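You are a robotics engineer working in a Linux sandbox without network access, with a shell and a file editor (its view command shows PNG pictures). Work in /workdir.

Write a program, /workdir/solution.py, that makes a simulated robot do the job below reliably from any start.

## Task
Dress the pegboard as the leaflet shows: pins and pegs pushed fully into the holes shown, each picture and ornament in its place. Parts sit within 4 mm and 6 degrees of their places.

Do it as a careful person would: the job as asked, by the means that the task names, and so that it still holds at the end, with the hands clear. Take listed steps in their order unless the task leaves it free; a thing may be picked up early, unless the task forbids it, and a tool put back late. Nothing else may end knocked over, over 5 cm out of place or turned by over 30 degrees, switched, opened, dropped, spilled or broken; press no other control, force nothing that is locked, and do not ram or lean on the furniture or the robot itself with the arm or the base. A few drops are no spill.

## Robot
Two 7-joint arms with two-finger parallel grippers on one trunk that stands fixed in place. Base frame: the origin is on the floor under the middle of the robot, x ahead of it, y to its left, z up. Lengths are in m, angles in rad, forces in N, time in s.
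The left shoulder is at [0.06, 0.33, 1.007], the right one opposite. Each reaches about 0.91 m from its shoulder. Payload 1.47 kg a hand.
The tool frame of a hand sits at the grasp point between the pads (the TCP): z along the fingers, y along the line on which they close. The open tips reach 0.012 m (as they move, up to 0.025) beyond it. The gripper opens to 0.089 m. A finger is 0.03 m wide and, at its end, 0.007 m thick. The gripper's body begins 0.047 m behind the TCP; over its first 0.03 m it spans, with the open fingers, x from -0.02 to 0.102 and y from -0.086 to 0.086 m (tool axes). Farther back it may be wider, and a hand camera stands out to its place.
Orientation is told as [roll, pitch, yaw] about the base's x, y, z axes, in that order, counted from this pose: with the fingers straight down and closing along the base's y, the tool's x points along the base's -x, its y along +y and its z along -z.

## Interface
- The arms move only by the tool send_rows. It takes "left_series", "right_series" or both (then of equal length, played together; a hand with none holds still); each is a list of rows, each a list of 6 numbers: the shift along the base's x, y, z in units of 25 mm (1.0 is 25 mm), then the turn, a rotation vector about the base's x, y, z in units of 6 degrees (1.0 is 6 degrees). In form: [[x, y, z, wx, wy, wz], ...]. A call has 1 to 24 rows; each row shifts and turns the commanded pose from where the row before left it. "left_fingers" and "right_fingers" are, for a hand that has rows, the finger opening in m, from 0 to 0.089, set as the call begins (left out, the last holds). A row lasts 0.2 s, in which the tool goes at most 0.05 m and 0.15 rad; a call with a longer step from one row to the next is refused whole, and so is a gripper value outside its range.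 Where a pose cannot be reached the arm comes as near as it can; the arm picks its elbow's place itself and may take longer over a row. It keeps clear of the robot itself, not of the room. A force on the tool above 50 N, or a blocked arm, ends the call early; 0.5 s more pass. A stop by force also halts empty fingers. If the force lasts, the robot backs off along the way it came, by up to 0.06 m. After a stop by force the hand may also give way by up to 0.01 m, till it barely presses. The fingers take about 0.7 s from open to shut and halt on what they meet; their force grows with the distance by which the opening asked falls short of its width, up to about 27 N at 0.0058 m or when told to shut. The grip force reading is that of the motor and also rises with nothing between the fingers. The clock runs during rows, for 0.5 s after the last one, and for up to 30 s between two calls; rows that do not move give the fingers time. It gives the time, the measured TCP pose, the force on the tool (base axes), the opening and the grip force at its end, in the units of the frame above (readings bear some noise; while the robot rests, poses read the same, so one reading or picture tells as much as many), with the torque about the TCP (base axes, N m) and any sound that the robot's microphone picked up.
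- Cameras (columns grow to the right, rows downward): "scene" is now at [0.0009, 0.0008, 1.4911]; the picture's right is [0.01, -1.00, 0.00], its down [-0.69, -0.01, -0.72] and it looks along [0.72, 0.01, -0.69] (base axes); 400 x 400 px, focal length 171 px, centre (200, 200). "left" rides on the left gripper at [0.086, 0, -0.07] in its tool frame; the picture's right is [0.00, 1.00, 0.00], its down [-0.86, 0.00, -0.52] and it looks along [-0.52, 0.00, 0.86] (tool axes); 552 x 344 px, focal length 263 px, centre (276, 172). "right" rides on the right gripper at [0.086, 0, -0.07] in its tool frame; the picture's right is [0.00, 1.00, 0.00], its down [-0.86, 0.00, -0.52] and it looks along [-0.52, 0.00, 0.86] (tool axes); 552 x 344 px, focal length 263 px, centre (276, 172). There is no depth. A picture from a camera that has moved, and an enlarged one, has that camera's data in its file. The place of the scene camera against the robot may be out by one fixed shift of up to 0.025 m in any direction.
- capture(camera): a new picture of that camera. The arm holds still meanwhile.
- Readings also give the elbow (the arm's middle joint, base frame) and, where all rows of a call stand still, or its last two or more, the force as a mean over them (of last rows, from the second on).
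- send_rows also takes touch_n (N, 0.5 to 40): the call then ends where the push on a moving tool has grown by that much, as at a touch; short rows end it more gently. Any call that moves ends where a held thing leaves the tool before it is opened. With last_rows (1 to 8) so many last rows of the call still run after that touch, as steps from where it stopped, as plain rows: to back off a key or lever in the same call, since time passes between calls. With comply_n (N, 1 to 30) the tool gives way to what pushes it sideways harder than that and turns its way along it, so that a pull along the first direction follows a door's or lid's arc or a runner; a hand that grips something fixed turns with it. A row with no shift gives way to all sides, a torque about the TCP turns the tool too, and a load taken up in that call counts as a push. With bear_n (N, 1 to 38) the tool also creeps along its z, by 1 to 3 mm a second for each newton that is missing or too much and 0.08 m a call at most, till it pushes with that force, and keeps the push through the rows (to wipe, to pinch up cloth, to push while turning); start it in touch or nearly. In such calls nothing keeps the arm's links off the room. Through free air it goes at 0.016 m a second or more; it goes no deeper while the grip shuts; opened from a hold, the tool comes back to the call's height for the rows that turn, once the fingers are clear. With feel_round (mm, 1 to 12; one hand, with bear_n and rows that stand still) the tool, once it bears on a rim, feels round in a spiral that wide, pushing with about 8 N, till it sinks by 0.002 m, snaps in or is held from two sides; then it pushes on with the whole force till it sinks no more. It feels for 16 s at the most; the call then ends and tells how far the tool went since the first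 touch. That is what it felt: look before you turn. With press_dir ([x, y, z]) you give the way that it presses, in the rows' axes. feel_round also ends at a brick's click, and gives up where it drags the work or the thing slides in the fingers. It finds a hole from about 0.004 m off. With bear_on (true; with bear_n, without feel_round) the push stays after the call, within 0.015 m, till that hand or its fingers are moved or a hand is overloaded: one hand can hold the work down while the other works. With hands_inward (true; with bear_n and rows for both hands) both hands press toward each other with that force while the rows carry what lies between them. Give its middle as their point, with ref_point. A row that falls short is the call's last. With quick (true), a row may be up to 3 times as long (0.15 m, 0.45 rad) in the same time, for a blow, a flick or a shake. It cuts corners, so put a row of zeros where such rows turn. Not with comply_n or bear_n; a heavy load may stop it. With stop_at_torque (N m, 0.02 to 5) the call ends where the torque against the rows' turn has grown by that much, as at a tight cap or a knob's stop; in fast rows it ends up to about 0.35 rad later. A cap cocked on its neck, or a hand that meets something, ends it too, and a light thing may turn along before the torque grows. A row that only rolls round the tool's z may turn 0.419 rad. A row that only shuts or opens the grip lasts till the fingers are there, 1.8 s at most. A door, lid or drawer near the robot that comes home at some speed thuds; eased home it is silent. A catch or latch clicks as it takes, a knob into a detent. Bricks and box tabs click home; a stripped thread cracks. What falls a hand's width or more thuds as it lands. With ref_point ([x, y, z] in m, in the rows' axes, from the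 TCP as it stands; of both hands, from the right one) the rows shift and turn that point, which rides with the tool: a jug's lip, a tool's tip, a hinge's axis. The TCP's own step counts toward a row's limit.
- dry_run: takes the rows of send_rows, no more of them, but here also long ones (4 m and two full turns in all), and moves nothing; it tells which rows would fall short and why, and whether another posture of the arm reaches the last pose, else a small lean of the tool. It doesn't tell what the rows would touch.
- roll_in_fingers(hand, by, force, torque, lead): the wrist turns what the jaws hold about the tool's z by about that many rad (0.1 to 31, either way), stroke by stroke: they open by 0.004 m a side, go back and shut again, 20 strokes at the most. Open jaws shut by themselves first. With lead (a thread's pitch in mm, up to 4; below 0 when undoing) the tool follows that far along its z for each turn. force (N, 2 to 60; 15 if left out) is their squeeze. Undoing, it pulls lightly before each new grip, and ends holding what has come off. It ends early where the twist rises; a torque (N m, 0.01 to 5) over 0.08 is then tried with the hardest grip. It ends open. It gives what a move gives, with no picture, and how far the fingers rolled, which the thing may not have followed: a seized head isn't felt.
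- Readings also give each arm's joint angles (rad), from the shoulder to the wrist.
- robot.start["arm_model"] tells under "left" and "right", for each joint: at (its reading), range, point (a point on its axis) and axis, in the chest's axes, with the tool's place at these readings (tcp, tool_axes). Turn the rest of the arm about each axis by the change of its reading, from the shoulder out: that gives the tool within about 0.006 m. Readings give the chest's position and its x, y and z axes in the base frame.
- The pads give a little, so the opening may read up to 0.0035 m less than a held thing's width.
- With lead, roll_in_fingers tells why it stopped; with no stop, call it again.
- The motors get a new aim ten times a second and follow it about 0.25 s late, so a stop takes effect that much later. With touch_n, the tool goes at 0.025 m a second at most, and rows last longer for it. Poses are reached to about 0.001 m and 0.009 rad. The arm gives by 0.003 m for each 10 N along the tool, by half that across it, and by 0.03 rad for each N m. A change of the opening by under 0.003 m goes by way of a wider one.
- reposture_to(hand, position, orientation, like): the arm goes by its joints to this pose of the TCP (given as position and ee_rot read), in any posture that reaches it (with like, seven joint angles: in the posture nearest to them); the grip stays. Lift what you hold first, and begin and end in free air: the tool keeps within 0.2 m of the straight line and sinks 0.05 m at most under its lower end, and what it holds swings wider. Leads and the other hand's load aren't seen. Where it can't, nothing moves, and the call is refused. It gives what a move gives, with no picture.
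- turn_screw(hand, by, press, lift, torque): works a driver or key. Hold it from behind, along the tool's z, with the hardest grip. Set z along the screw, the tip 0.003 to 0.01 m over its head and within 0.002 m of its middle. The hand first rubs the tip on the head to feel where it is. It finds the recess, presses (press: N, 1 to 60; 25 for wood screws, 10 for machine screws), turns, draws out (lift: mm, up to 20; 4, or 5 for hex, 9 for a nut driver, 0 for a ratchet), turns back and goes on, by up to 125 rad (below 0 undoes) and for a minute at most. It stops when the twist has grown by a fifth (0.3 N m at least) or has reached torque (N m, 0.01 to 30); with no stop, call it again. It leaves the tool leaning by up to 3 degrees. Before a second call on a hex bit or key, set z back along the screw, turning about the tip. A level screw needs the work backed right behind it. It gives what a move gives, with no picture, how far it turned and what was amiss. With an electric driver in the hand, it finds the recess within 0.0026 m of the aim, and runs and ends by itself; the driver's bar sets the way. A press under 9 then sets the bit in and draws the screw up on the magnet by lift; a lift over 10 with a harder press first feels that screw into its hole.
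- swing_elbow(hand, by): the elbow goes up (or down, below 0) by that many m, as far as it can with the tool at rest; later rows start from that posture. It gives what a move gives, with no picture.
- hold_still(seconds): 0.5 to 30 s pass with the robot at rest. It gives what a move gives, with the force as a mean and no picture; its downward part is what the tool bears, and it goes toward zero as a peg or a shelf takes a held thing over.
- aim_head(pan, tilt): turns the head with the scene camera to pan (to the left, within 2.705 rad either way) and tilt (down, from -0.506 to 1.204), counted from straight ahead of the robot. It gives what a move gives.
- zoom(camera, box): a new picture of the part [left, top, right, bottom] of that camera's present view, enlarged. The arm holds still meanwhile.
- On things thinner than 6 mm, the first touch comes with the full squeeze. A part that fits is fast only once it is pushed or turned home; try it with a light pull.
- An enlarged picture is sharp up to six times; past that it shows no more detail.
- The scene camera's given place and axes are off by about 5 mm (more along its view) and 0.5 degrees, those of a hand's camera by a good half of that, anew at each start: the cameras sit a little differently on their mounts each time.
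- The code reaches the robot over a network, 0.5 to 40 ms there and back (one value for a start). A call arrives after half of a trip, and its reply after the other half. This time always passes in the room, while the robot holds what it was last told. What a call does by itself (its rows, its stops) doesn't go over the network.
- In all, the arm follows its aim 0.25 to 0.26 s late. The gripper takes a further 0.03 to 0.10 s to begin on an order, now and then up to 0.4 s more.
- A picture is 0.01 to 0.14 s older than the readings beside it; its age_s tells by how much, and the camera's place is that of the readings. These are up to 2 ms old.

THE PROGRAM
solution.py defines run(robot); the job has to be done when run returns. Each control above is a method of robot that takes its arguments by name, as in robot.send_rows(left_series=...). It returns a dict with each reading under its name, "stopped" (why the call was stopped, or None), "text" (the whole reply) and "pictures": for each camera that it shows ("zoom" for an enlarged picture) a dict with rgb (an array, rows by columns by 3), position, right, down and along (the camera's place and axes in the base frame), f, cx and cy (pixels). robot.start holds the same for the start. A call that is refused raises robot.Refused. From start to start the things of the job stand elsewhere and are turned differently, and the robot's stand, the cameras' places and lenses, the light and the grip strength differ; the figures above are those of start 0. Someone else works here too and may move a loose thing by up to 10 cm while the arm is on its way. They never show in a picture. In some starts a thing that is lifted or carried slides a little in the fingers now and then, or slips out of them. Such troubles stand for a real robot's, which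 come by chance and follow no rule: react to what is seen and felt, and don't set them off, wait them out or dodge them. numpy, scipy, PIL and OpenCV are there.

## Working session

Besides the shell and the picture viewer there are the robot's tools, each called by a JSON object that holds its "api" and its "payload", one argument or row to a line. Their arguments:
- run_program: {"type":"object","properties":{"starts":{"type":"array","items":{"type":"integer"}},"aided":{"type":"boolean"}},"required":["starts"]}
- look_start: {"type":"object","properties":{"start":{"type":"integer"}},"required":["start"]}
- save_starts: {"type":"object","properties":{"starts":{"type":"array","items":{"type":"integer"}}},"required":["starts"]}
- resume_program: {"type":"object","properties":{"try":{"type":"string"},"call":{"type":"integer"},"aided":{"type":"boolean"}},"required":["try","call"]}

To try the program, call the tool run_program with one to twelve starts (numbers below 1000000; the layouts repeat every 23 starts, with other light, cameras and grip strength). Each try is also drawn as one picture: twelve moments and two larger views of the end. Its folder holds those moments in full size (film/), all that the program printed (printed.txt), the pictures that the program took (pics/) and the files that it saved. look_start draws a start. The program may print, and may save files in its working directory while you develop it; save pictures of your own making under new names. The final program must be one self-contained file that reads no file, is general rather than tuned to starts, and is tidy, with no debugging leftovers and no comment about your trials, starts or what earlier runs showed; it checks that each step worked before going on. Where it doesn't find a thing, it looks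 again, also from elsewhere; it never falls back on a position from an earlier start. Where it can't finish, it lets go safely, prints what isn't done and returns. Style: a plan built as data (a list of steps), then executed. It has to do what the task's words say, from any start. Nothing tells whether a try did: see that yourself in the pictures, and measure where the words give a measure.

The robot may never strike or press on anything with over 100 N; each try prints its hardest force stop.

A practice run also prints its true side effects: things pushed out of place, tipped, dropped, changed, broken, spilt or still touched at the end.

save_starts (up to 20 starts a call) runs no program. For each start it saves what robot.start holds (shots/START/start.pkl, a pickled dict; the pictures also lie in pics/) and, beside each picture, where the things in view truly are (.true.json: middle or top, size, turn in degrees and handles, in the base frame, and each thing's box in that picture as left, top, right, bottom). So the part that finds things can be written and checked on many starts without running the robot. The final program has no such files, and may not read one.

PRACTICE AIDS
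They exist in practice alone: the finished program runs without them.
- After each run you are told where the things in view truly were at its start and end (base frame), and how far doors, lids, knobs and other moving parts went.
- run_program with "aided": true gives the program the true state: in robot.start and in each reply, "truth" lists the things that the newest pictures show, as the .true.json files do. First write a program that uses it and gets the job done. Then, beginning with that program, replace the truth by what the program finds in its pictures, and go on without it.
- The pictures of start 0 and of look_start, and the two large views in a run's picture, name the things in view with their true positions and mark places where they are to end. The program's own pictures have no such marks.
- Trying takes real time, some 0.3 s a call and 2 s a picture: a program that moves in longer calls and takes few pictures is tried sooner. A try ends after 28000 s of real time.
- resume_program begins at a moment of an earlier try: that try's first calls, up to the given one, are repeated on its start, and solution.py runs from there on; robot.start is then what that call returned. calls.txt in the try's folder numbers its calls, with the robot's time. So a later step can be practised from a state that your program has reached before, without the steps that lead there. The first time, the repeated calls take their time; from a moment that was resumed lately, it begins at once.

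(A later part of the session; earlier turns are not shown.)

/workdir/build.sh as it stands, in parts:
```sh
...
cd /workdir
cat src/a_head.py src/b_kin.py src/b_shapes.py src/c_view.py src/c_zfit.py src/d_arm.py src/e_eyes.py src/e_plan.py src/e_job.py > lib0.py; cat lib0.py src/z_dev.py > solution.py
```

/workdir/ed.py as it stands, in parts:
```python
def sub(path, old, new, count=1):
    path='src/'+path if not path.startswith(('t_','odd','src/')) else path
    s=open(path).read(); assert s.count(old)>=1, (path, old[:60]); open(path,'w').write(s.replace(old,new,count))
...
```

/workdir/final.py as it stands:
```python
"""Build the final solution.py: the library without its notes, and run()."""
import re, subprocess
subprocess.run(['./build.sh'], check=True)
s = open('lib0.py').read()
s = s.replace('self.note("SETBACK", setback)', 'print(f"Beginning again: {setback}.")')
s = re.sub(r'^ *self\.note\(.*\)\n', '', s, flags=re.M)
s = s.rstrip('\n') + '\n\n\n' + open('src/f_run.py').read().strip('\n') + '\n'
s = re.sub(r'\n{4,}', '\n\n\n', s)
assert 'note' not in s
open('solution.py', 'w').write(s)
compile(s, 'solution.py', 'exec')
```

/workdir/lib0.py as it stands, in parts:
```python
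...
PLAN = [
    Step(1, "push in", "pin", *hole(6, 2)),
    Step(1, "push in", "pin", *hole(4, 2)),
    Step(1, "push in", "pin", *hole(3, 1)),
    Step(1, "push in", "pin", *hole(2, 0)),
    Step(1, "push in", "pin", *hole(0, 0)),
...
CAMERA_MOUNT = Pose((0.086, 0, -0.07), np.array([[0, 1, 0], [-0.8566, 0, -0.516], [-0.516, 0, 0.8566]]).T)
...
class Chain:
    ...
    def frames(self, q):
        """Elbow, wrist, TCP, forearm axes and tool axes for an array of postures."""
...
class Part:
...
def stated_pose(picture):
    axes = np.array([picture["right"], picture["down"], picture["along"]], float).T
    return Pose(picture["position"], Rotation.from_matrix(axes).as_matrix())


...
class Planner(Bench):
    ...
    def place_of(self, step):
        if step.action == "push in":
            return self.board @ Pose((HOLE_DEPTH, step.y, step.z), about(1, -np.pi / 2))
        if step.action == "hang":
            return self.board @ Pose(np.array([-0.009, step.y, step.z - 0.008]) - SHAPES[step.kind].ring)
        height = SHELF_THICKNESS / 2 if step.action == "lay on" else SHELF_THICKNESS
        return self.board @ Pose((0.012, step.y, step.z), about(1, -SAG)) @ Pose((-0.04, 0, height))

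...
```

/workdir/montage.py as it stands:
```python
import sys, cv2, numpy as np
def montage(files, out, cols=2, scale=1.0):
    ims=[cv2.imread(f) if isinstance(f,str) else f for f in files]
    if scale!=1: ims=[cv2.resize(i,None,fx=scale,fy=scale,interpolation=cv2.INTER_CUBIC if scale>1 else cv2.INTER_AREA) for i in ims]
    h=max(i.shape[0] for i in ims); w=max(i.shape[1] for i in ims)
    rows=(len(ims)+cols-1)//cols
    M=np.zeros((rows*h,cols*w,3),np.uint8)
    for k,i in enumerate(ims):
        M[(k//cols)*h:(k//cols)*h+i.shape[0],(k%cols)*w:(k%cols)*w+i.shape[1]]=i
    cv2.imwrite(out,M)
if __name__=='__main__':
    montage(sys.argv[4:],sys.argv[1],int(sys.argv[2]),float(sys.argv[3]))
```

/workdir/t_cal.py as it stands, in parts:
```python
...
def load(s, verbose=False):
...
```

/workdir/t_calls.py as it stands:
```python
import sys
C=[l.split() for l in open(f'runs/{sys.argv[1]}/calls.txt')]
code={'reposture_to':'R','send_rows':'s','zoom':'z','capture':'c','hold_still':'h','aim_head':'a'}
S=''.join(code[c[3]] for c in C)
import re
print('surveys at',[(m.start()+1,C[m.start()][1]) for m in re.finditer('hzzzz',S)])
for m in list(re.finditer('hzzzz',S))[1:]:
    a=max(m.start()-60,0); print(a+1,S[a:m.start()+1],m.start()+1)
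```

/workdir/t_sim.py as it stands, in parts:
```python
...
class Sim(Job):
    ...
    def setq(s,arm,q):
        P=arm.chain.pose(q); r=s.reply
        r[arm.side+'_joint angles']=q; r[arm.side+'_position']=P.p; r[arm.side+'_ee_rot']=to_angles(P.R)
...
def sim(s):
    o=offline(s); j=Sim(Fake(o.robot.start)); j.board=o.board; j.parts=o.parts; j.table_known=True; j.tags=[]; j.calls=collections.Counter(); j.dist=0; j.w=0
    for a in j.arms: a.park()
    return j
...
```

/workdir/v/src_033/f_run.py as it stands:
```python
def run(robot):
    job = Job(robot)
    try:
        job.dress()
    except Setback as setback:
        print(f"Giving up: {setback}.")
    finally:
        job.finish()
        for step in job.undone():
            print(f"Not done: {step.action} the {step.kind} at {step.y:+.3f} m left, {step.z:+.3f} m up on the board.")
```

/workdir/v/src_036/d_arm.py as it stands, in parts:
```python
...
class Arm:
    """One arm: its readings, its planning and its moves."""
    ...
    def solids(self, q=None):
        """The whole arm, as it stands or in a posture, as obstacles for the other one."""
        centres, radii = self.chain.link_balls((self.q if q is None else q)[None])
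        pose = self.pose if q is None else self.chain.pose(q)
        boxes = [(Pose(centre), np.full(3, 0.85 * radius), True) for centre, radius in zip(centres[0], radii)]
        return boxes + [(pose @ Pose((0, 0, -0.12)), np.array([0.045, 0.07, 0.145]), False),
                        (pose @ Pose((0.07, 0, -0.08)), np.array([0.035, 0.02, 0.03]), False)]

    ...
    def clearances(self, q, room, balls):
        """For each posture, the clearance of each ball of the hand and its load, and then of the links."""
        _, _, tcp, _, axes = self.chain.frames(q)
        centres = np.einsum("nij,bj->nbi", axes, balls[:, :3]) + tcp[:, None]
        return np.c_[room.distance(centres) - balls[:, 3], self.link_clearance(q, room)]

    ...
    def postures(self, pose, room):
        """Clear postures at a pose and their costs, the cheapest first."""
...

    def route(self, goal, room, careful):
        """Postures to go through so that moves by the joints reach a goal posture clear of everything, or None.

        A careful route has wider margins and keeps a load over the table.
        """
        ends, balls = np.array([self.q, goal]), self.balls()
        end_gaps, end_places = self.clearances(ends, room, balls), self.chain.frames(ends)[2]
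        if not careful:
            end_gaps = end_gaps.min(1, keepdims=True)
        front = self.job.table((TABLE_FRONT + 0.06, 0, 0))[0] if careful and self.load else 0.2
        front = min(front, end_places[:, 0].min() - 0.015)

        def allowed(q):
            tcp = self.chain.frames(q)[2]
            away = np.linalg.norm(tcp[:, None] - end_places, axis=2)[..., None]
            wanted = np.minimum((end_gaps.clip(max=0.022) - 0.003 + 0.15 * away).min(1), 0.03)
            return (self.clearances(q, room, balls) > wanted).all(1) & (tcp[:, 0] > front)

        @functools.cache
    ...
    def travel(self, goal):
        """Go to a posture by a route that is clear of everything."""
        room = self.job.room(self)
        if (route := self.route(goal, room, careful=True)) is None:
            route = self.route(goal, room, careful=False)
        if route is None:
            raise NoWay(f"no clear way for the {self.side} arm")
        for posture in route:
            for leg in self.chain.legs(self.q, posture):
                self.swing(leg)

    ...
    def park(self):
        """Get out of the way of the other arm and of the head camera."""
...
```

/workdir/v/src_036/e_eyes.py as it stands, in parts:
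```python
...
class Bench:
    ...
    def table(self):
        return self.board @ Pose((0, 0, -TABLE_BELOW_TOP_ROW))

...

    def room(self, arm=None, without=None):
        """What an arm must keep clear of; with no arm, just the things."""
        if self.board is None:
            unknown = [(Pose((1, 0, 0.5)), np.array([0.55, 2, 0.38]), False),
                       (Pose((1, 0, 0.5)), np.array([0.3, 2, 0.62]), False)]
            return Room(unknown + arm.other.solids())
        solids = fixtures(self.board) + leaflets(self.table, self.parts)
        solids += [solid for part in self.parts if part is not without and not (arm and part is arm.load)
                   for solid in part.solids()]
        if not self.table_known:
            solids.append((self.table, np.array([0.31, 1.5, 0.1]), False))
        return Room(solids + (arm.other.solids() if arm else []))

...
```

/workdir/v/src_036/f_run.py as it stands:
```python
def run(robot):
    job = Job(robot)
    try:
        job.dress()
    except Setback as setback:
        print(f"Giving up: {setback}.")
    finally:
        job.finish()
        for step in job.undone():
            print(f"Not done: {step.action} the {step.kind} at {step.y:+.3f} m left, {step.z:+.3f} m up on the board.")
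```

View /workdir/v/a.png

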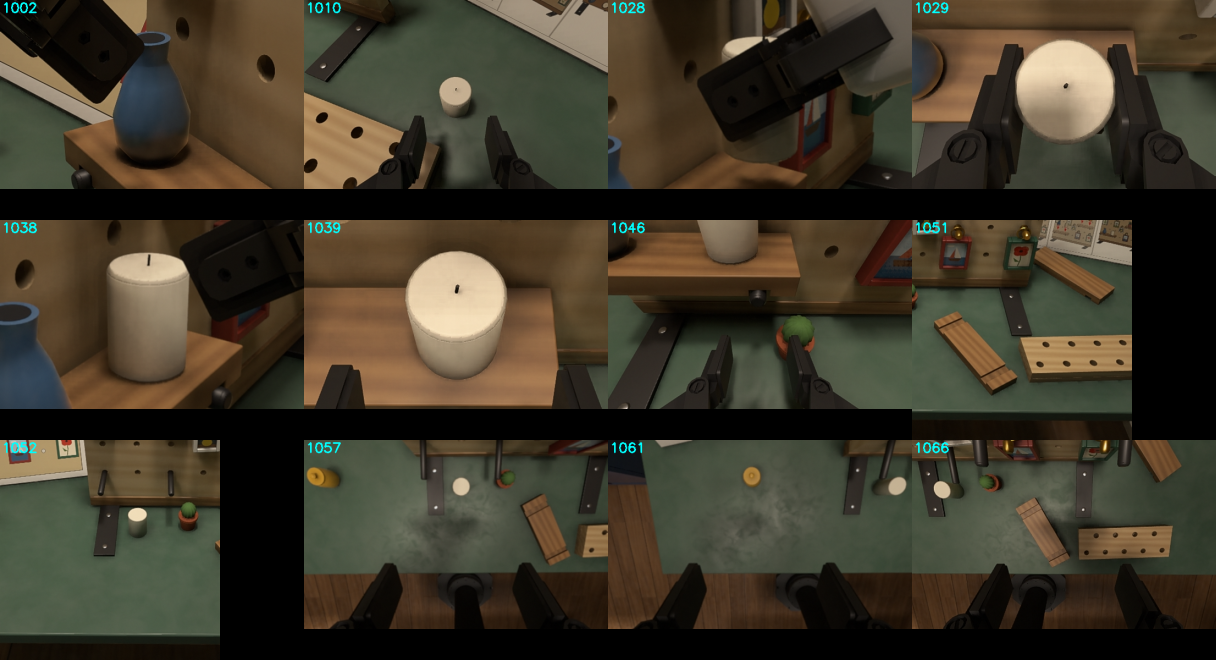

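```bash
cd /workdir && export OMP_NUM_THREADS=1 && cat > t_q.py <<'E'
from t_sim import *
import json
Arm.route=__import__('t_sim')._r
c=json.load(open('runs/036_start123/pics/1046_right.json')); tool=stated_pose(c)@CAMERA_MOUNT.inv
j=sim(8); j.parts=[p for p in j.parts if p.kind in('block','jar')]
for s in PLAN[:-2]: j.parts.append(Part(s.kind,j.place_of(s),s))
r=j.arms[1]; known=j.room(r); Q,_=r.postures(tool,known); print(tool.p,len(Q))
for q in Q[:48:8]:
    j.table_known=False; j.setq(r,q); j.reply['right_grip_width']=0.057; trail=[q]; j.tags=[]
    swing=r.swing; r.swing=lambda g:(trail.append(g),j.setq(r,g)); t0=time.time()
    try: r.park()
    except Setback as e: print(e)
    path=np.vstack([np.linspace(a,b,40) for a,b in zip(trail,trail[1:])]) if len(trail)>1 else q[None]
    print(q.round(1),len(trail)-1,'legs, least gap to known things',(r.clearances(path,known,r.balls()).min()*1000).round(),f'{time.time()-t0:.1f}s')
E
python t_q.py && cat > /tmp/e5.py <<'E'
from ed import *
A='src/d_arm.py'
sub(A,'''    def route(self, goal, room, careful):
        """Postures to go through so that moves by the joints reach a goal posture clear of everything, or None.

        A careful route has wider margins and keeps a load over the table.
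        """
        ends, balls = np.array([self.q, goal]), self.balls()
        end_gaps, end_places = self.clearances(ends, room, balls), self.chain.frames(ends)[2]
        if not careful:
            end_gaps = end_gaps.min(1, keepdims=True)
''','''    def route(self, goal, rooms, careful):
        """Postures to go through so that moves by the joints reach a goal posture clear of everything, or None.

        The margin in each room grows from what it is at the route's ends. A careful route has wider margins
        and keeps a load over the table.
        """
        ends, balls = np.array([self.q, goal]), self.balls()
        end_gaps, end_places = [self.clearances(ends, room, balls) for room in rooms], self.chain.frames(ends)[2]
        if not careful:
            end_gaps = [gaps.min(1, keepdims=True) for gaps in end_gaps]
''')
sub(A,'''            away = np.linalg.norm(tcp[:, None] - end_places, axis=2)[..., None]
            wanted = np.minimum((end_gaps.clip(max=0.022) - 0.003 + 0.15 * away).min(1), 0.03)
            return (self.clearances(q, room, balls) > wanted).all(1) & (tcp[:, 0] > front)
''','''            away, clear = np.linalg.norm(tcp[:, None] - end_places, axis=2)[..., None], tcp[:, 0] > front
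            for room, gaps in zip(rooms, end_gaps):
                wanted = np.minimum((gaps.clip(max=0.022) - 0.003 + 0.15 * away).min(1), 0.03)
                clear &= (self.clearances(q, room, balls) > wanted).all(1)
            return clear
''')
sub(A,'''        room = self.job.room(self)
        if (route := self.route(goal, room, careful=True)) is None:
            route = self.route(goal, room, careful=False)
''','''        rooms = [self.job.room(self)]
        if not self.job.table_known:
            rooms.append(self.job.room(self, known_only=True))
        if (route := self.route(goal, rooms, careful=True)) is None:
            route = self.route(goal, rooms, careful=False)
''')
Y='src/e_eyes.py'
sub(Y,'''    def room(self, arm=None, without=None):
        """What an arm must keep clear of; with no arm, just the things."""
''','''    def room(self, arm=None, without=None, known_only=False):
        """What an arm must keep clear of, with the space where unknown things may lie; with no arm, just the things."""
''')
sub(Y,'''        if not self.table_known:
            solids.append''','''        if not self.table_known and not known_only:
            solids.append''')
E
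python /tmp/e5.py && ./build.sh && echo AFTER && python t_q.py
```

```text
[ 0.7126 -0.0054  0.7912] 166
[ 0.4  0.9  0.2  1.6 -2.3  0.8  2.5] 2 legs, least gap to known things -12.0 0.0s
[ 1.3  1.5 -1.2  1.3 -2.3 -0.1 -2.5] 3 legs, least gap to known things -5.0 0.1s
[ 1.3  1.5 -1.2  1.4 -2.3 -0.1 -2.6] 3 legs, least gap to known things -6.0 0.1s
[-1.8 -1.5  1.9  1.3 -2.6 -0.1 -2.2] 3 legs, least gap to known things -9.0 0.1s
[ 1.4  1.6 -1.2  1.3  2.5 -0.1 -1. ] 3 legs, least gap to known things -3.0 0.1s
[ 1.4  1.7 -1.2  1.4  2.3 -0.1 -0.7] 2 legs, least gap to known things 6.0 0.1s
AFTER
[ 0.7126 -0.0054  0.7912] 166
[ 0.4  0.9  0.2  1.6 -2.3  0.8  2.5] 3 legs, least gap to known things 27.0 0.1s
[ 1.3  1.5 -1.2  1.3 -2.3 -0.1 -2.5] 3 legs, least gap to known things 27.0 0.2s
[ 1.3  1.5 -1.2  1.4 -2.3 -0.1 -2.6] 4 legs, least gap to known things 26.0 0.2s
[-1.8 -1.5  1.9  1.3 -2.6 -0.1 -2.2] 4 legs, least gap to known things 27.0 0.2s
[ 1.4  1.6 -1.2  1.3  2.5 -0.1 -1. ] 3 legs, least gap to known things 27.0 0.2s
[ 1.4  1.7 -1.2  1.4  2.3 -0.1 -0.7] 3 legs, least gap to known things 27.0 0.2s
```

```bash
cd /workdir && python final.py && awk 'length>120' solution.py && wc -l solution.py && cp solution.py v/final_037.py && diff v/final_036.py v/final_037.py
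```

```text
2286 solution.py
1221c1221
<     def route(self, goal, room, careful):
---
>     def route(self, goal, rooms, careful):
1224c1224,1225
<         A careful route has wider margins and keeps a load over the table.
---
>         The margin in each room grows from what it is at the route's ends. A careful route has wider margins
>         and keeps a load over the table.
1227c1228
<         end_gaps, end_places = self.clearances(ends, room, balls), self.chain.frames(ends)[2]
---
>         end_gaps, end_places = [self.clearances(ends, room, balls) for room in rooms], self.chain.frames(ends)[2]
1229c1230
<             end_gaps = end_gaps.min(1, keepdims=True)
---
>             end_gaps = [gaps.min(1, keepdims=True) for gaps in end_gaps]
1235,1237c1236,1240
<             away = np.linalg.norm(tcp[:, None] - end_places, axis=2)[..., None]
<             wanted = np.minimum((end_gaps.clip(max=0.022) - 0.003 + 0.15 * away).min(1), 0.03)
<             return (self.clearances(q, room, balls) > wanted).all(1) & (tcp[:, 0] > front)
---
>             away, clear = np.linalg.norm(tcp[:, None] - end_places, axis=2)[..., None], tcp[:, 0] > front
>             for room, gaps in zip(rooms, end_gaps):
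>                 wanted = np.minimum((gaps.clip(max=0.022) - 0.003 + 0.15 * away).min(1), 0.03)
>                 clear &= (self.clearances(q, room, balls) > wanted).all(1)
>             return clear
1317,1319c1320,1324
<         room = self.job.room(self)
<         if (route := self.route(goal, room, careful=True)) is None:
<             route = self.route(goal, room, careful=False)
---
>         rooms = [self.job.room(self)]
>         if not self.job.table_known:
>             rooms.append(self.job.room(self, known_only=True))
>         if (route := self.route(goal, rooms, careful=True)) is None:
>             route = self.route(goal, rooms, careful=False)
1400,1401c1405,1406
<     def room(self, arm=None, without=None):
<         """What an arm must keep clear of; with no arm, just the things."""
---
>     def room(self, arm=None, without=None, known_only=False):
>         """What an arm must keep clear of, with the space where unknown things may lie; with no arm, just the things."""
1409c1414
<         if not self.table_known:
---
>         if not self.table_known and not known_only:
```

{"api": "run_program", "payload": {
  "starts": [127,128,129,130,131],
  "aided": false
}}

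```text
start 127: the program ran to its end; ended at 2332 s after 1396 calls; force stops 0; side effects: none; picture: runs/037_start127/film.png
truly, at the start (base frame, m): black shelf peg middle [0.622, -0.229, 0.794], turned -87.0 degrees; black shelf peg middle [0.625, -0.277, 0.794], turned -87.0 degrees; black shelf peg middle [0.627, -0.325, 0.794], turned -87.0 degrees; black shelf peg middle [0.629, -0.372, 0.794], turned -87.0 degrees; little oak shelf middle [0.584, -0.078, 0.749], turned -95.0 degrees; little oak shelf middle [0.753, 0.067, 0.749], turned 87.0 degrees; brass picture pin middle [0.672, 0.083, 0.766], turned 75.0 degrees; black-framed fern miniature middle [0.596, 0.35, 0.748], turned -91.0 degrees; brass picture pin middle [0.546, -0.225, 0.766], turned -133.0 degrees; gold-framed house miniature middle [0.601, 0.187, 0.748], turned -90.0 degrees; brass picture pin middle [0.656, -0.018, 0.766], turned 69.0 degrees; white-framed pear miniature middle [0.577, 0.081, 0.748], turned -108.0 degrees; brass picture pin middle [0.53, -0.294, 0.766], turned -134.0 degrees; red-framed boat miniature middle [0.631, 0.503, 0.748], turned -106.0 degrees; brass picture pin middle [0.682, -0.278, 0.766], turned 70.0 degrees; green-framed poppy miniature middle [0.596, 0.266, 0.748], turned -90.0 degrees
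truly, at the end (base frame, m): black shelf peg middle [0.785, -0.036, 0.974], turned 104.0 degrees; black shelf peg middle [0.785, 0.226, 0.834], turned 86.0 degrees; black shelf peg middle [0.785, -0.166, 0.974], turned 104.0 degrees; little oak shelf middle [0.777, 0.161, 0.842], turned -90.0 degrees; little oak shelf middle [0.777, -0.1, 0.982], turned -90.0 degrees; black-framed fern miniature middle [0.796, 0.226, 1.0], turned -90.0 degrees; gold-framed house miniature middle [0.796, 0.095, 1.0], turned -89.0 degrees; white-framed pear miniature middle [0.797, 0.03, 0.943], turned -90.0 degrees; red-framed boat miniature middle [0.631, 0.503, 0.748], turned -106.0 degrees; green-framed poppy miniature middle [0.797, -0.165, 0.86], turned -90.0 degrees; little blue vase middle [0.775, 0.205, 0.881], turned 26.0 degrees; little cream candle middle [0.775, 0.115, 0.876], turned 173.0 degrees; little potted cactus middle [0.775, -0.056, 1.021], turned 54.0 degrees; little yellow urn middle [0.776, -0.146, 1.017], turned 169.0 degrees
Beginning again: the pin slipped out of the fingers.
Beginning again: no way to take a pin to its place.
Beginning again: no way to take a pin to its place.
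Beginning again: no way to take a pin to its place.
Beginning again: no way to take a pin to its place.
Beginning again: no way to take a pin to its place.
Beginning again: the poppy slipped out of the fingers.
Beginning again: no way to take a pin to its place.
Beginning again: no way to take a pin to its place.
Beginning again: no way to take a pin to its place.
Beginning again: no way to take a pin to its place.
Beginning again: no way to take a pin to its place.
Not done: push in the pin at -0.065 m left, -0.140 m up on the board.
Not done: hang the boat at -0.065 m left, -0.140 m up on the board.

start 128: the program ran to its end; ended at 1371 s after 973 calls; force stops 0; side effects: none; picture: runs/037_start128/film.png
truly, at the start (base frame, m): black shelf peg middle [0.627, -0.257, 0.794], turned -91.0 degrees; black shelf peg middle [0.626, -0.305, 0.794], turned -91.0 degrees; black shelf peg middle [0.625, -0.353, 0.794], turned -91.0 degrees; black shelf peg middle [0.624, -0.401, 0.794], turned -91.0 degrees; little oak shelf middle [0.659, -0.082, 0.749], turned -95.0 degrees; little oak shelf middle [0.764, -0.054, 0.749], turned 89.0 degrees; brass picture pin middle [0.565, -0.474, 0.766], turned 81.0 degrees; black-framed fern miniature middle [0.599, 0.311, 0.748], turned -92.0 degrees; brass picture pin middle [0.702, -0.437, 0.766], turned 74.0 degrees; gold-framed house miniature middle [0.574, 0.138, 0.748], turned -91.0 degrees; brass picture pin middle [0.774, -0.202, 0.772], turned -79.0 degrees; white-framed pear miniature middle [0.577, 0.058, 0.748], turned -83.0 degrees; brass picture pin middle [0.649, -0.45, 0.766], turned -34.0 degrees; red-framed boat miniature middle [0.606, 0.403, 0.748], turned -98.0 degrees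; brass picture pin middle [0.52, -0.223, 0.766], turned 103.0 degrees; green-framed poppy miniature middle [0.578, 0.228, 0.748], turned -96.0 degrees
truly, at the end (base frame, m): black shelf peg middle [0.785, -0.085, 0.974], turned 91.0 degrees; black shelf peg middle [0.785, -0.215, 0.974], turned 98.0 degrees; little oak shelf middle [0.777, 0.109, 0.842], turned -90.0 degrees; little oak shelf middle [0.777, -0.15, 0.982], turned 90.0 degrees; black-framed fern miniature middle [0.796, 0.176, 1.0], turned -90.0 degrees; gold-framed house miniature middle [0.797, 0.046, 1.0], turned -90.0 degrees; white-framed pear miniature middle [0.797, -0.02, 0.943], turned -90.0 degrees; red-framed boat miniature middle [0.797, -0.084, 0.86], turned -90.0 degrees; green-framed poppy miniature middle [0.796, -0.215, 0.86], turned -90.0 degrees; little blue vase middle [0.776, 0.155, 0.881], turned 147.0 degrees; little cream candle middle [0.775, 0.065, 0.876], turned -64.0 degrees; little potted cactus middle [0.775, -0.105, 1.021], turned -119.0 degrees; little yellow urn middle [0.776, -0.195, 1.017], turned -144.0 degrees

start 129: the program ran to its end; ended at 1600 s after 1095 calls; force stops 0; side effects: none; picture: runs/037_start129/film.png
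truly, at the start (base frame, m): black shelf peg middle [0.604, -0.303, 0.794], turned -92.0 degrees; black shelf peg middle [0.602, -0.351, 0.794], turned -92.0 degrees; black shelf peg middle [0.6, -0.399, 0.794], turned -92.0 degrees; black shelf peg middle [0.598, -0.447, 0.794], turned -92.0 degrees; little oak shelf middle [0.575, -0.14, 0.749], turned -89.0 degrees; little oak shelf middle [0.65, -0.146, 0.749], turned -89.0 degrees; brass picture pin middle [0.534, 0.032, 0.766], turned 4.0 degrees; black-framed fern miniature middle [0.579, 0.256, 0.748], turned -96.0 degrees; brass picture pin middle [0.739, -0.317, 0.766], turned 47.0 degrees; gold-framed house miniature middle [0.601, 0.087, 0.748], turned -90.0 degrees; brass picture pin middle [0.728, -0.455, 0.766], turned 7.0 degrees; white-framed pear miniature middle [0.58, 0.003, 0.748], turned -82.0 degrees; brass picture pin middle [0.74, -0.413, 0.766], turned 117.0 degrees; red-framed boat miniature middle [0.581, 0.348, 0.748], turned -100.0 degrees; brass picture pin middle [0.648, -0.348, 0.766], turned 105.0 degrees; green-framed poppy miniature middle [0.593, 0.171, 0.748], turned -93.0 degrees
truly, at the end (base frame, m): black shelf peg middle [0.785, 0.125, 0.834], turned 94.0 degrees; little oak shelf middle [0.776, -0.201, 0.982], turned -90.0 degrees; little oak shelf middle [0.776, 0.06, 0.842], turned -90.0 degrees; black-framed fern miniature middle [0.796, 0.126, 1.0], turned -90.0 degrees; brass picture pin middle [0.8, -0.135, 0.904], turned -90.0 degrees; gold-framed house miniature middle [0.796, -0.006, 1.0], turned -90.0 degrees; white-framed pear miniature middle [0.796, -0.071, 0.943], turned -90.0 degrees; red-framed boat miniature middle [0.796, -0.134, 0.86], turned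 -90.0 degrees; green-framed poppy miniature middle [0.795, -0.265, 0.86], turned -91.0 degrees; little blue vase middle [0.775, 0.106, 0.881], turned -88.0 degrees; little cream candle middle [0.776, 0.015, 0.876], turned 130.0 degrees; little potted cactus middle [0.774, -0.156, 1.021], turned 140.0 degrees; little yellow urn middle [0.775, -0.245, 1.017], turned 113.0 degrees
Beginning again: the pin slipped out of the fingers.
Beginning again: the pin slipped out of the fingers.

start 130: the program ran to its end; ended at 1555 s after 1081 calls; force stops 0; side effects: none; picture: runs/037_start130/film.png
truly, at the start (base frame, m): black shelf peg middle [0.62, -0.302, 0.794], turned -88.0 degrees; black shelf peg middle [0.622, -0.35, 0.794], turned -88.0 degrees; black shelf peg middle [0.623, -0.398, 0.794], turned -88.0 degrees; black shelf peg middle [0.625, -0.446, 0.794], turned -88.0 degrees; little oak shelf middle [0.577, -0.137, 0.749], turned -85.0 degrees; little oak shelf middle [0.668, -0.14, 0.749], turned -90.0 degrees; brass picture pin middle [0.703, -0.494, 0.766], turned -101.0 degrees; black-framed fern miniature middle [0.614, 0.273, 0.748], turned -92.0 degrees; brass picture pin middle [0.552, -0.415, 0.766], turned 153.0 degrees; gold-framed house miniature middle [0.576, 0.087, 0.748], turned -92.0 degrees; brass picture pin middle [0.524, -0.466, 0.766], turned 116.0 degrees; white-framed pear miniature middle [0.631, 0.003, 0.748], turned -78.0 degrees; brass picture pin middle [0.514, -0.235, 0.766], turned 53.0 degrees; red-framed boat miniature middle [0.737, 0.401, 0.748], turned -88.0 degrees; brass picture pin middle [0.728, -0.311, 0.748], turned -1.0 degrees; green-framed poppy miniature middle [0.612, 0.184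, 0.748], turned -88.0 degrees
truly, at the end (base frame, m): black shelf peg middle [0.785, -0.265, 0.974], turned 77.0 degrees; black shelf peg middle [0.785, 0.125, 0.834], turned -94.0 degrees; black shelf peg middle [0.785, -0.135, 0.974], turned 92.0 degrees; little oak shelf middle [0.777, 0.059, 0.842], turned 90.0 degrees; little oak shelf middle [0.776, -0.2, 0.982], turned 90.0 degrees; black-framed fern miniature middle [0.796, 0.125, 1.0], turned -90.0 degrees; gold-framed house miniature middle [0.797, -0.005, 1.0], turned -90.0 degrees; white-framed pear miniature middle [0.797, -0.071, 0.943], turned -90.0 degrees; red-framed boat miniature middle [0.796, -0.135, 0.86], turned -90.0 degrees; green-framed poppy miniature middle [0.797, -0.266, 0.86], turned -90.0 degrees; little blue vase middle [0.775, 0.105, 0.881], turned -61.0 degrees; little cream candle middle [0.775, 0.015, 0.876], turned -36.0 degrees; little potted cactus middle [0.775, -0.156, 1.021], turned 162.0 degrees; little yellow urn middle [0.774, -0.246, 1.017], turned 42.0 degrees

start 131: the program ran to its end; ended at 1551 s after 1093 calls; force stops 0; side effects: none; picture: runs/037_start131/film.png
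truly, at the start (base frame, m): black shelf peg middle [0.594, -0.214, 0.794], turned -85.0 degrees; black shelf peg middle [0.598, -0.262, 0.794], turned -85.0 degrees; black shelf peg middle [0.602, -0.309, 0.794], turned -85.0 degrees; black shelf peg middle [0.606, -0.357, 0.794], turned -85.0 degrees; little oak shelf middle [0.585, -0.052, 0.749], turned 89.0 degrees; little oak shelf middle [0.742, 0.009, 0.749], turned 92.0 degrees; brass picture pin middle [0.624, -0.217, 0.766], turned -109.0 degrees; black-framed fern miniature middle [0.62, 0.355, 0.748], turned -85.0 degrees; brass picture pin middle [0.697, -0.233, 0.766], turned -173.0 degrees; gold-framed house miniature middle [0.578, 0.194, 0.748], turned -90.0 degrees; brass picture pin middle [0.755, -0.288, 0.766], turned -63.0 degrees; white-framed pear miniature middle [0.597, 0.115, 0.748], turned -75.0 degrees; brass picture pin middle [0.631, -0.406, 0.766], turned 150.0 degrees; red-framed boat miniature middle [0.582, 0.44, 0.748], turned -85.0 degrees; brass picture pin middle [0.601, -0.475, 0.766], turned -152.0 degrees; green-framed poppy miniature middle [0.588, 0.271, 0.748], turned -92.0 degrees
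truly, at the end (base frame, m): black shelf peg middle [0.785, -0.035, 0.974], turned 94.0 degrees; little oak shelf middle [0.777, 0.161, 0.842], turned 90.0 degrees; little oak shelf middle [0.777, -0.101, 0.982], turned 90.0 degrees; black-framed fern miniature middle [0.796, 0.226, 1.0], turned -90.0 degrees; gold-framed house miniature middle [0.796, 0.095, 1.0], turned -90.0 degrees; brass picture pin middle [0.8, 0.095, 1.044], turned 92.0 degrees; white-framed pear miniature middle [0.796, 0.03, 0.943], turned -92.0 degrees; red-framed boat miniature middle [0.796, -0.036, 0.86], turned -90.0 degrees; green-framed poppy miniature middle [0.795, -0.165, 0.86], turned -90.0 degrees; little blue vase middle [0.775, 0.206, 0.881], turned -163.0 degrees; little cream candle middle [0.775, 0.116, 0.876], turned 47.0 degrees; little potted cactus middle [0.774, -0.054, 1.021], turned -129.0 degrees; little yellow urn middle [0.776, -0.144, 1.017], turned 78.0 degrees
Beginning again: the right arm falls short of a pose.
```

```bash
cd /workdir && nproc && for s in 127 128 129 130 131; do d=runs/037_start$s; echo $s $(ls $d/pics | wc -l) $(stat -c '%y' $d/film.png | cut -c12-19) first $(ls -tr $d/pics | head -1 | xargs -I{} stat -c '%y' $d/pics/{} | cut -c12-19) last $(ls -t $d/pics | head -1 | xargs -I{} stat -c '%y' $d/pics/{} | cut -c12-19); done; cat runs/037_start127/printed.txt; python t_calls.py 037_start127 | head -60
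```

```text
2
127 802 00:00:00 first 00:00:00 last 00:00:00
128 476 00:00:00 first 00:00:00 last 00:00:00
129 536 00:00:00 first 00:00:00 last 00:00:00
130 520 00:00:00 first 00:00:00 last 00:00:00
131 530 00:00:00 first 00:00:00 last 00:00:00
Beginning again: the pin slipped out of the fingers.
Beginning again: no way to take a pin to its place.
Beginning again: no way to take a pin to its place.
Beginning again: no way to take a pin to its place.
Beginning again: no way to take a pin to its place.
Beginning again: no way to take a pin to its place.
Beginning again: the poppy slipped out of the fingers.
Beginning again: no way to take a pin to its place.
Beginning again: no way to take a pin to its place.
Beginning again: no way to take a pin to its place.
Beginning again: no way to take a pin to its place.
Beginning again: no way to take a pin to its place.
Not done: push in the pin at -0.065 m left, -0.140 m up on the board.
Not done: hang the boat at -0.065 m left, -0.140 m up on the board.
surveys at [(45, '66.5'), (120, '177.7'), (257, '416.7'), (297, '516.6'), (336, '614.6'), (376, '711.2'), (418, '810.0'), (579, '1062.9'), (903, '1568.2'), (1190, '1951.7'), (1213, '2010.7'), (1236, '2065.5'), (1259, '2121.1'), (1302, '2215.3'), (1325, '2271.0')]
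60 hcRRhcRRsRRscsssssssssRRsRzzssssszzssszzRsRRscsssssssssRRRRRh 120
197 sssssssRRRsRzzssssszzsszzRRsRRscssssssRRsRRzzssssszzsszzRRRRh 257
237 sRRzzssssszzsszzRRRRhzzzzsRhcRhcRsRhcRRhcRRRRzzRRRRRRRRzzRRRh 297
276 hcRRRRzzRRRRRRRRzzRRRhzzzzsRhcRhcRsRhcRRhcRRRRRzzRRRRRRzzRRRh 336
316 hcRRRRRzzRRRRRRzzRRRhzzzzsRhcRhcRsRhcRRhcRRRRRzzRRRRRRRzzRRRh 376
358 RRRRzzRRRRRRRzzRRRhzzzzsRhcRhcRsRhcRRhcRRRRRzzRRRRRRRRRzzRRRh 418
519 ssszzsszzRRsRRscsssssssssRRsRRzzssssszzsszzRRsRRscsssssssssRh 579
843 zsssssssssRRRsRzzssssszzsszzRRRRRRzzRRRRRRRzzRRsRRRscsssssRRh 903
1130 sssszzsszzRRRRRRzzzzzzzzzzzzzzzzzzzzzzRRRRRzzzzzzzzzzzzzzRRRh 1190
1153 zzzzzzzzzzzzzzzRRRRRzzzzzzzzzzzzzzRRRhzzzzsRhcRRhcRsRhcRRhcRh 1213
1176 zzzzzzzzzzzRRRhzzzzsRhcRRhcRsRhcRRhcRhzzzzsRhcRRhcRsRhcRRhcRh 1236
1199 RRhcRsRhcRRhcRhzzzzsRhcRRhcRsRhcRRhcRhzzzzsRhcRRhcRsRhcRRhcRh 1259
1242 RhcRRhcRsRhcRRhcRhzzzzsRhcRRhcRsRhcRRhcRRRRzzRRRRRRRRRzzRRRRh 1302
1265 RhcRRhcRsRhcRRhcRRRRzzRRRRRRRRRzzRRRRhzzzzsRhcRhcRsRhcRRhcRRh 1325
```

View /workdir/runs/037_start127/film.png

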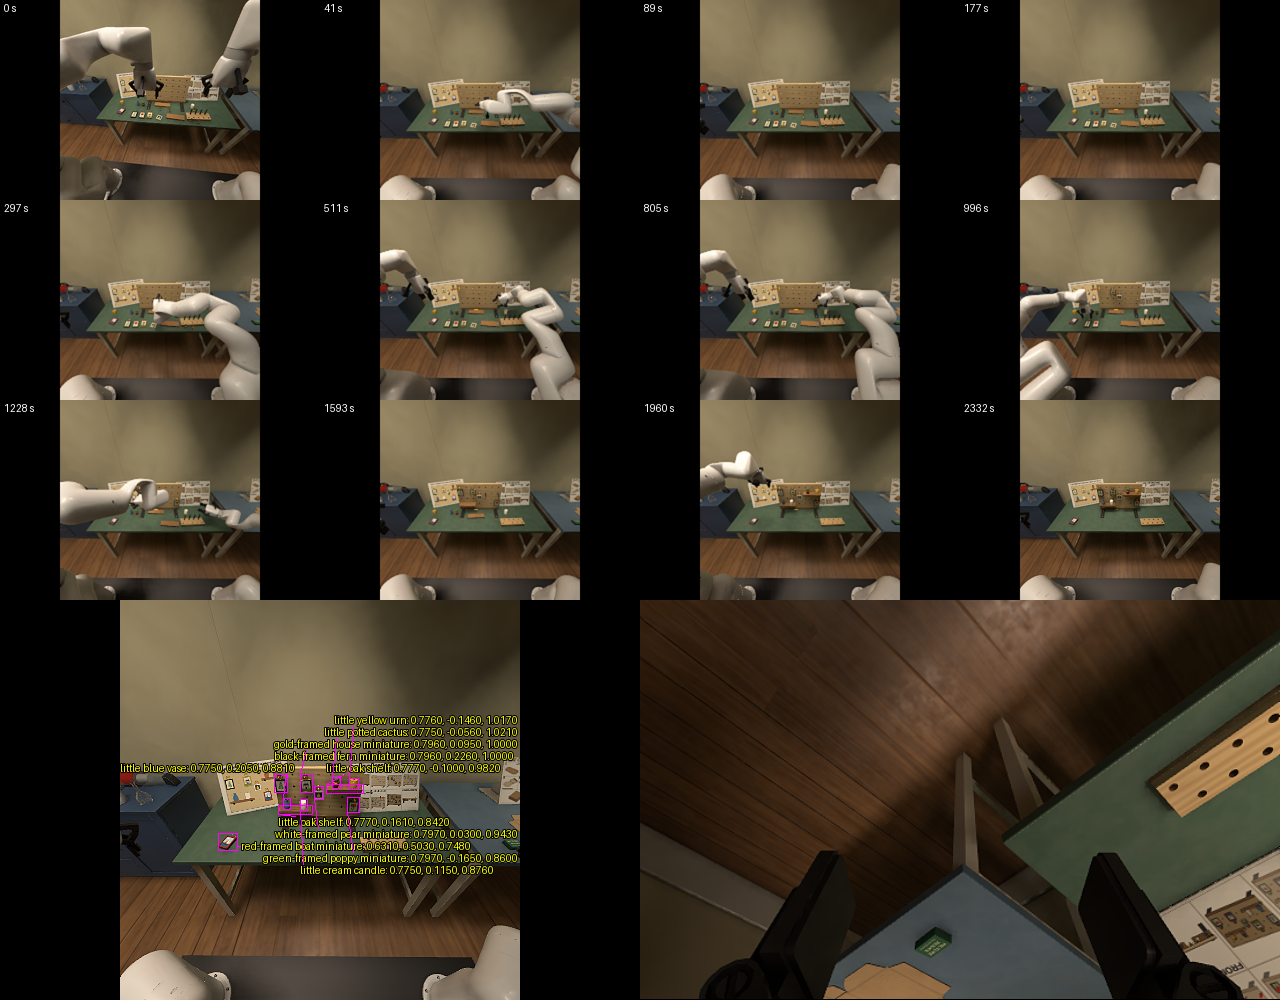

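```bash
cd /workdir && sed -n 1,12p t_pic.py; sed -n '255,300p' runs/037_start127/calls.txt | cut -c1-150; ls runs/037_start127/pics | grep png | sed -n '60,130p' | tr '\n' ' '
```

```text
import sys,glob,json,cv2,numpy as np
from montage import montage
run=sys.argv[1]; cols,scale=int(sys.argv[2]),float(sys.argv[3]); ims=[]
for n in sys.argv[4:]:
    for f in glob.glob(f'runs/{run}/pics/{int(n):03d}_*.png'):
        im=cv2.imread(f); cv2.putText(im,n,(3,22),0,0.8,(255,255,0),2); ims.append(im); j=json.load(open(f[:-3]+'json')); print(n,j['position'],j['along'],j['f'])
montage(ims,'v/a.png',cols,scale)
255 413.4 s reposture_to
256 415.7 s reposture_to
257 416.7 s hold_still
258 416.7 s zoom
259 416.7 s zoom
260 416.7 s zoom
261 416.7 s zoom
262 418.6 s send_rows
263 421.7 s reposture_to
264 422.7 s hold_still
265 422.7 s capture
266 424.1 s reposture_to
267 425.1 s hold_still
268 425.1 s capture
269 427.0 s reposture_to
270 428.9 s send_rows
271 432.8 s reposture_to
272 433.8 s hold_still
273 433.8 s capture
274 435.8 s reposture_to
275 437.9 s reposture_to
276 438.9 s hold_still
277 438.9 s capture
278 441.1 s reposture_to
279 458.9 s reposture_to
280 461.1 s reposture_to
281 463.3 s reposture_to
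282 463.3 s zoom
283 463.3 s zoom
284 465.9 s reposture_to
285 468.5 s reposture_to
286 470.3 s reposture_to
287 472.0 s reposture_to
288 474.9 s reposture_to
289 476.9 s reposture_to
290 480.4 s reposture_to
291 481.8 s reposture_to
292 481.8 s zoom
293 481.9 s zoom
294 510.8 s reposture_to
295 512.7 s reposture_to
296 515.6 s reposture_to
297 516.6 s hold_still
298 516.6 s zoom
299 516.6 s zoom
300 516.6 s zoom
1164_zoom.png 1165_zoom.png 1173_left.png 1188_zoom.png 1189_zoom.png 1190_zoom.png 1191_zoom.png 1194_zoom.png 1195_zoom.png 119_zoom.png 1200_zoom.png 1201_zoom.png 1204_zoom.png 1205_zoom.png 120_zoom.png 1212_zoom.png 1213_zoom.png 1214_zoom.png 1215_zoom.png 1216_zoom.png 1217_zoom.png 1218_zoom.png 1219_zoom.png 1220_zoom.png 1221_zoom.png 1222_zoom.png 1223_zoom.png 1224_zoom.png 1225_zoom.png 1226_zoom.png 1227_zoom.png 1228_zoom.png 1229_zoom.png 1230_zoom.png 1231_zoom.png 1232_zoom.png 1233_zoom.png 1239_zoom.png 1240_zoom.png 1241_zoom.png 1242_zoom.png 1243_zoom.png 1244_zoom.png 1245_zoom.png 1246_zoom.png 1247_zoom.png 1248_zoom.png 1249_zoom.png 1250_zoom.png 1251_zoom.png 1252_zoom.png 1257_zoom.png 1258_zoom.png 1259_zoom.png 1260_zoom.png 1264_left.png 1269_left.png 1274_right.png 1278_right.png 127_left.png 1281_zoom.png 1282_zoom.png 1283_zoom.png 1284_zoom.png 1288_left.png 1292_left.png 1297_right.png 1301_right.png 1305_zoom.png 1306_zoom.png 1307_zoom.png 
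```

{"api": "run_program", "payload": {
  "starts": [132,133],
  "aided": false
}}

```text
start 132: the program ran to its end; ended at 1276 s after 920 calls; force stops 0; side effects: none; picture: runs/038_start132/film.png
truly, at the start (base frame, m): black shelf peg middle [0.605, -0.109, 0.794], turned -86.0 degrees; black shelf peg middle [0.609, -0.157, 0.794], turned -86.0 degrees; black shelf peg middle [0.612, -0.205, 0.794], turned -86.0 degrees; black shelf peg middle [0.616, -0.253, 0.794], turned -86.0 degrees; little oak shelf middle [0.56, 0.069, 0.749], turned -93.0 degrees; little oak shelf middle [0.646, 0.058, 0.749], turned -96.0 degrees; brass picture pin middle [0.656, 0.173, 0.766], turned -80.0 degrees; black-framed fern miniature middle [0.58, 0.465, 0.748], turned -98.0 degrees; brass picture pin middle [0.729, 0.088, 0.766], turned -107.0 degrees; gold-framed house miniature middle [0.589, 0.286, 0.748], turned -100.0 degrees; brass picture pin middle [0.758, -0.153, 0.766], turned -51.0 degrees; white-framed pear miniature middle [0.596, 0.203, 0.748], turned -90.0 degrees; brass picture pin middle [0.516, -0.336, 0.766], turned 142.0 degrees; red-framed boat miniature middle [0.649, 0.55, 0.748], turned -91.0 degrees; brass picture pin middle [0.689, -0.105, 0.766], turned -173.0 degrees; green-framed poppy miniature middle [0.601, 0.375, 0.748], turned -90.0 degrees
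truly, at the end (base frame, m): black shelf peg middle [0.785, 0.196, 0.834], turned 87.0 degrees; little oak shelf middle [0.777, 0.261, 0.842], turned 90.0 degrees; little oak shelf middle [0.777, -0.001, 0.982], turned -90.0 degrees; black-framed fern miniature middle [0.796, 0.325, 1.0], turned -90.0 degrees; gold-framed house miniature middle [0.796, 0.196, 1.0], turned -90.0 degrees; white-framed pear miniature middle [0.796, 0.13, 0.943], turned -90.0 degrees; brass picture pin middle [0.8, 0.065, 0.904], turned -91.0 degrees; red-framed boat miniature middle [0.796, 0.065, 0.86], turned -90.0 degrees; green-framed poppy miniature middle [0.797, -0.065, 0.86], turned -90.0 degrees; little blue vase middle [0.774, 0.306, 0.881], turned -61.0 degrees; little cream candle middle [0.776, 0.216, 0.876], turned 145.0 degrees; little potted cactus middle [0.775, 0.046, 1.021], turned 89.0 degrees; little yellow urn middle [0.775, -0.044, 1.017], turned -140.0 degrees

start 133: the program ran to its end; ended at 1446 s after 1018 calls; force stops 0; side effects: none; picture: runs/038_start133/film.png
truly, at the start (base frame, m): black shelf peg middle [0.612, -0.313, 0.794], turned -90.0 degrees; black shelf peg middle [0.612, -0.361, 0.794], turned -90.0 degrees; black shelf peg middle [0.612, -0.409, 0.794], turned -90.0 degrees; black shelf peg middle [0.612, -0.457, 0.794], turned -90.0 degrees; little oak shelf middle [0.579, -0.134, 0.749], turned -85.0 degrees; little oak shelf middle [0.665, -0.148, 0.749], turned -92.0 degrees; brass picture pin middle [0.531, -0.376, 0.766], turned 102.0 degrees; black-framed fern miniature middle [0.61, 0.275, 0.748], turned -87.0 degrees; brass picture pin middle [0.732, -0.075, 0.766], turned 174.0 degrees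; gold-framed house miniature middle [0.595, 0.093, 0.748], turned -90.0 degrees; brass picture pin middle [0.681, -0.491, 0.766], turned -80.0 degrees; white-framed pear miniature middle [0.711, 0.007, 0.748], turned -89.0 degrees; brass picture pin middle [0.756, -0.159, 0.766], turned -47.0 degrees; red-framed boat miniature middle [0.598, 0.383, 0.748], turned -84.0 degrees; brass picture pin middle [0.521, -0.416, 0.766], turned -179.0 degrees; green-framed poppy miniature middle [0.631, 0.192, 0.748], turned -91.0 degrees
truly, at the end (base frame, m): black shelf peg middle [0.785, 0.125, 0.834], turned 103.0 degrees; black shelf peg middle [0.785, -0.266, 0.974], turned 96.0 degrees; little oak shelf middle [0.776, -0.201, 0.982], turned -91.0 degrees; little oak shelf middle [0.776, 0.06, 0.842], turned 90.0 degrees; black-framed fern miniature middle [0.797, 0.126, 1.0], turned -90.0 degrees; gold-framed house miniature middle [0.796, -0.004, 1.0], turned -90.0 degrees; white-framed pear miniature middle [0.797, -0.069, 0.943], turned -90.0 degrees; red-framed boat miniature middle [0.796, -0.135, 0.86], turned -92.0 degrees; green-framed poppy miniature middle [0.797, -0.266, 0.86], turned -90.0 degrees; little blue vase middle [0.774, 0.105, 0.881], turned -59.0 degrees; little cream candle middle [0.775, 0.015, 0.876], turned 46.0 degrees; little potted cactus middle [0.775, -0.156, 1.021], turned -42.0 degrees; little yellow urn middle [0.773, -0.246, 1.017], turned -55.0 degrees
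```

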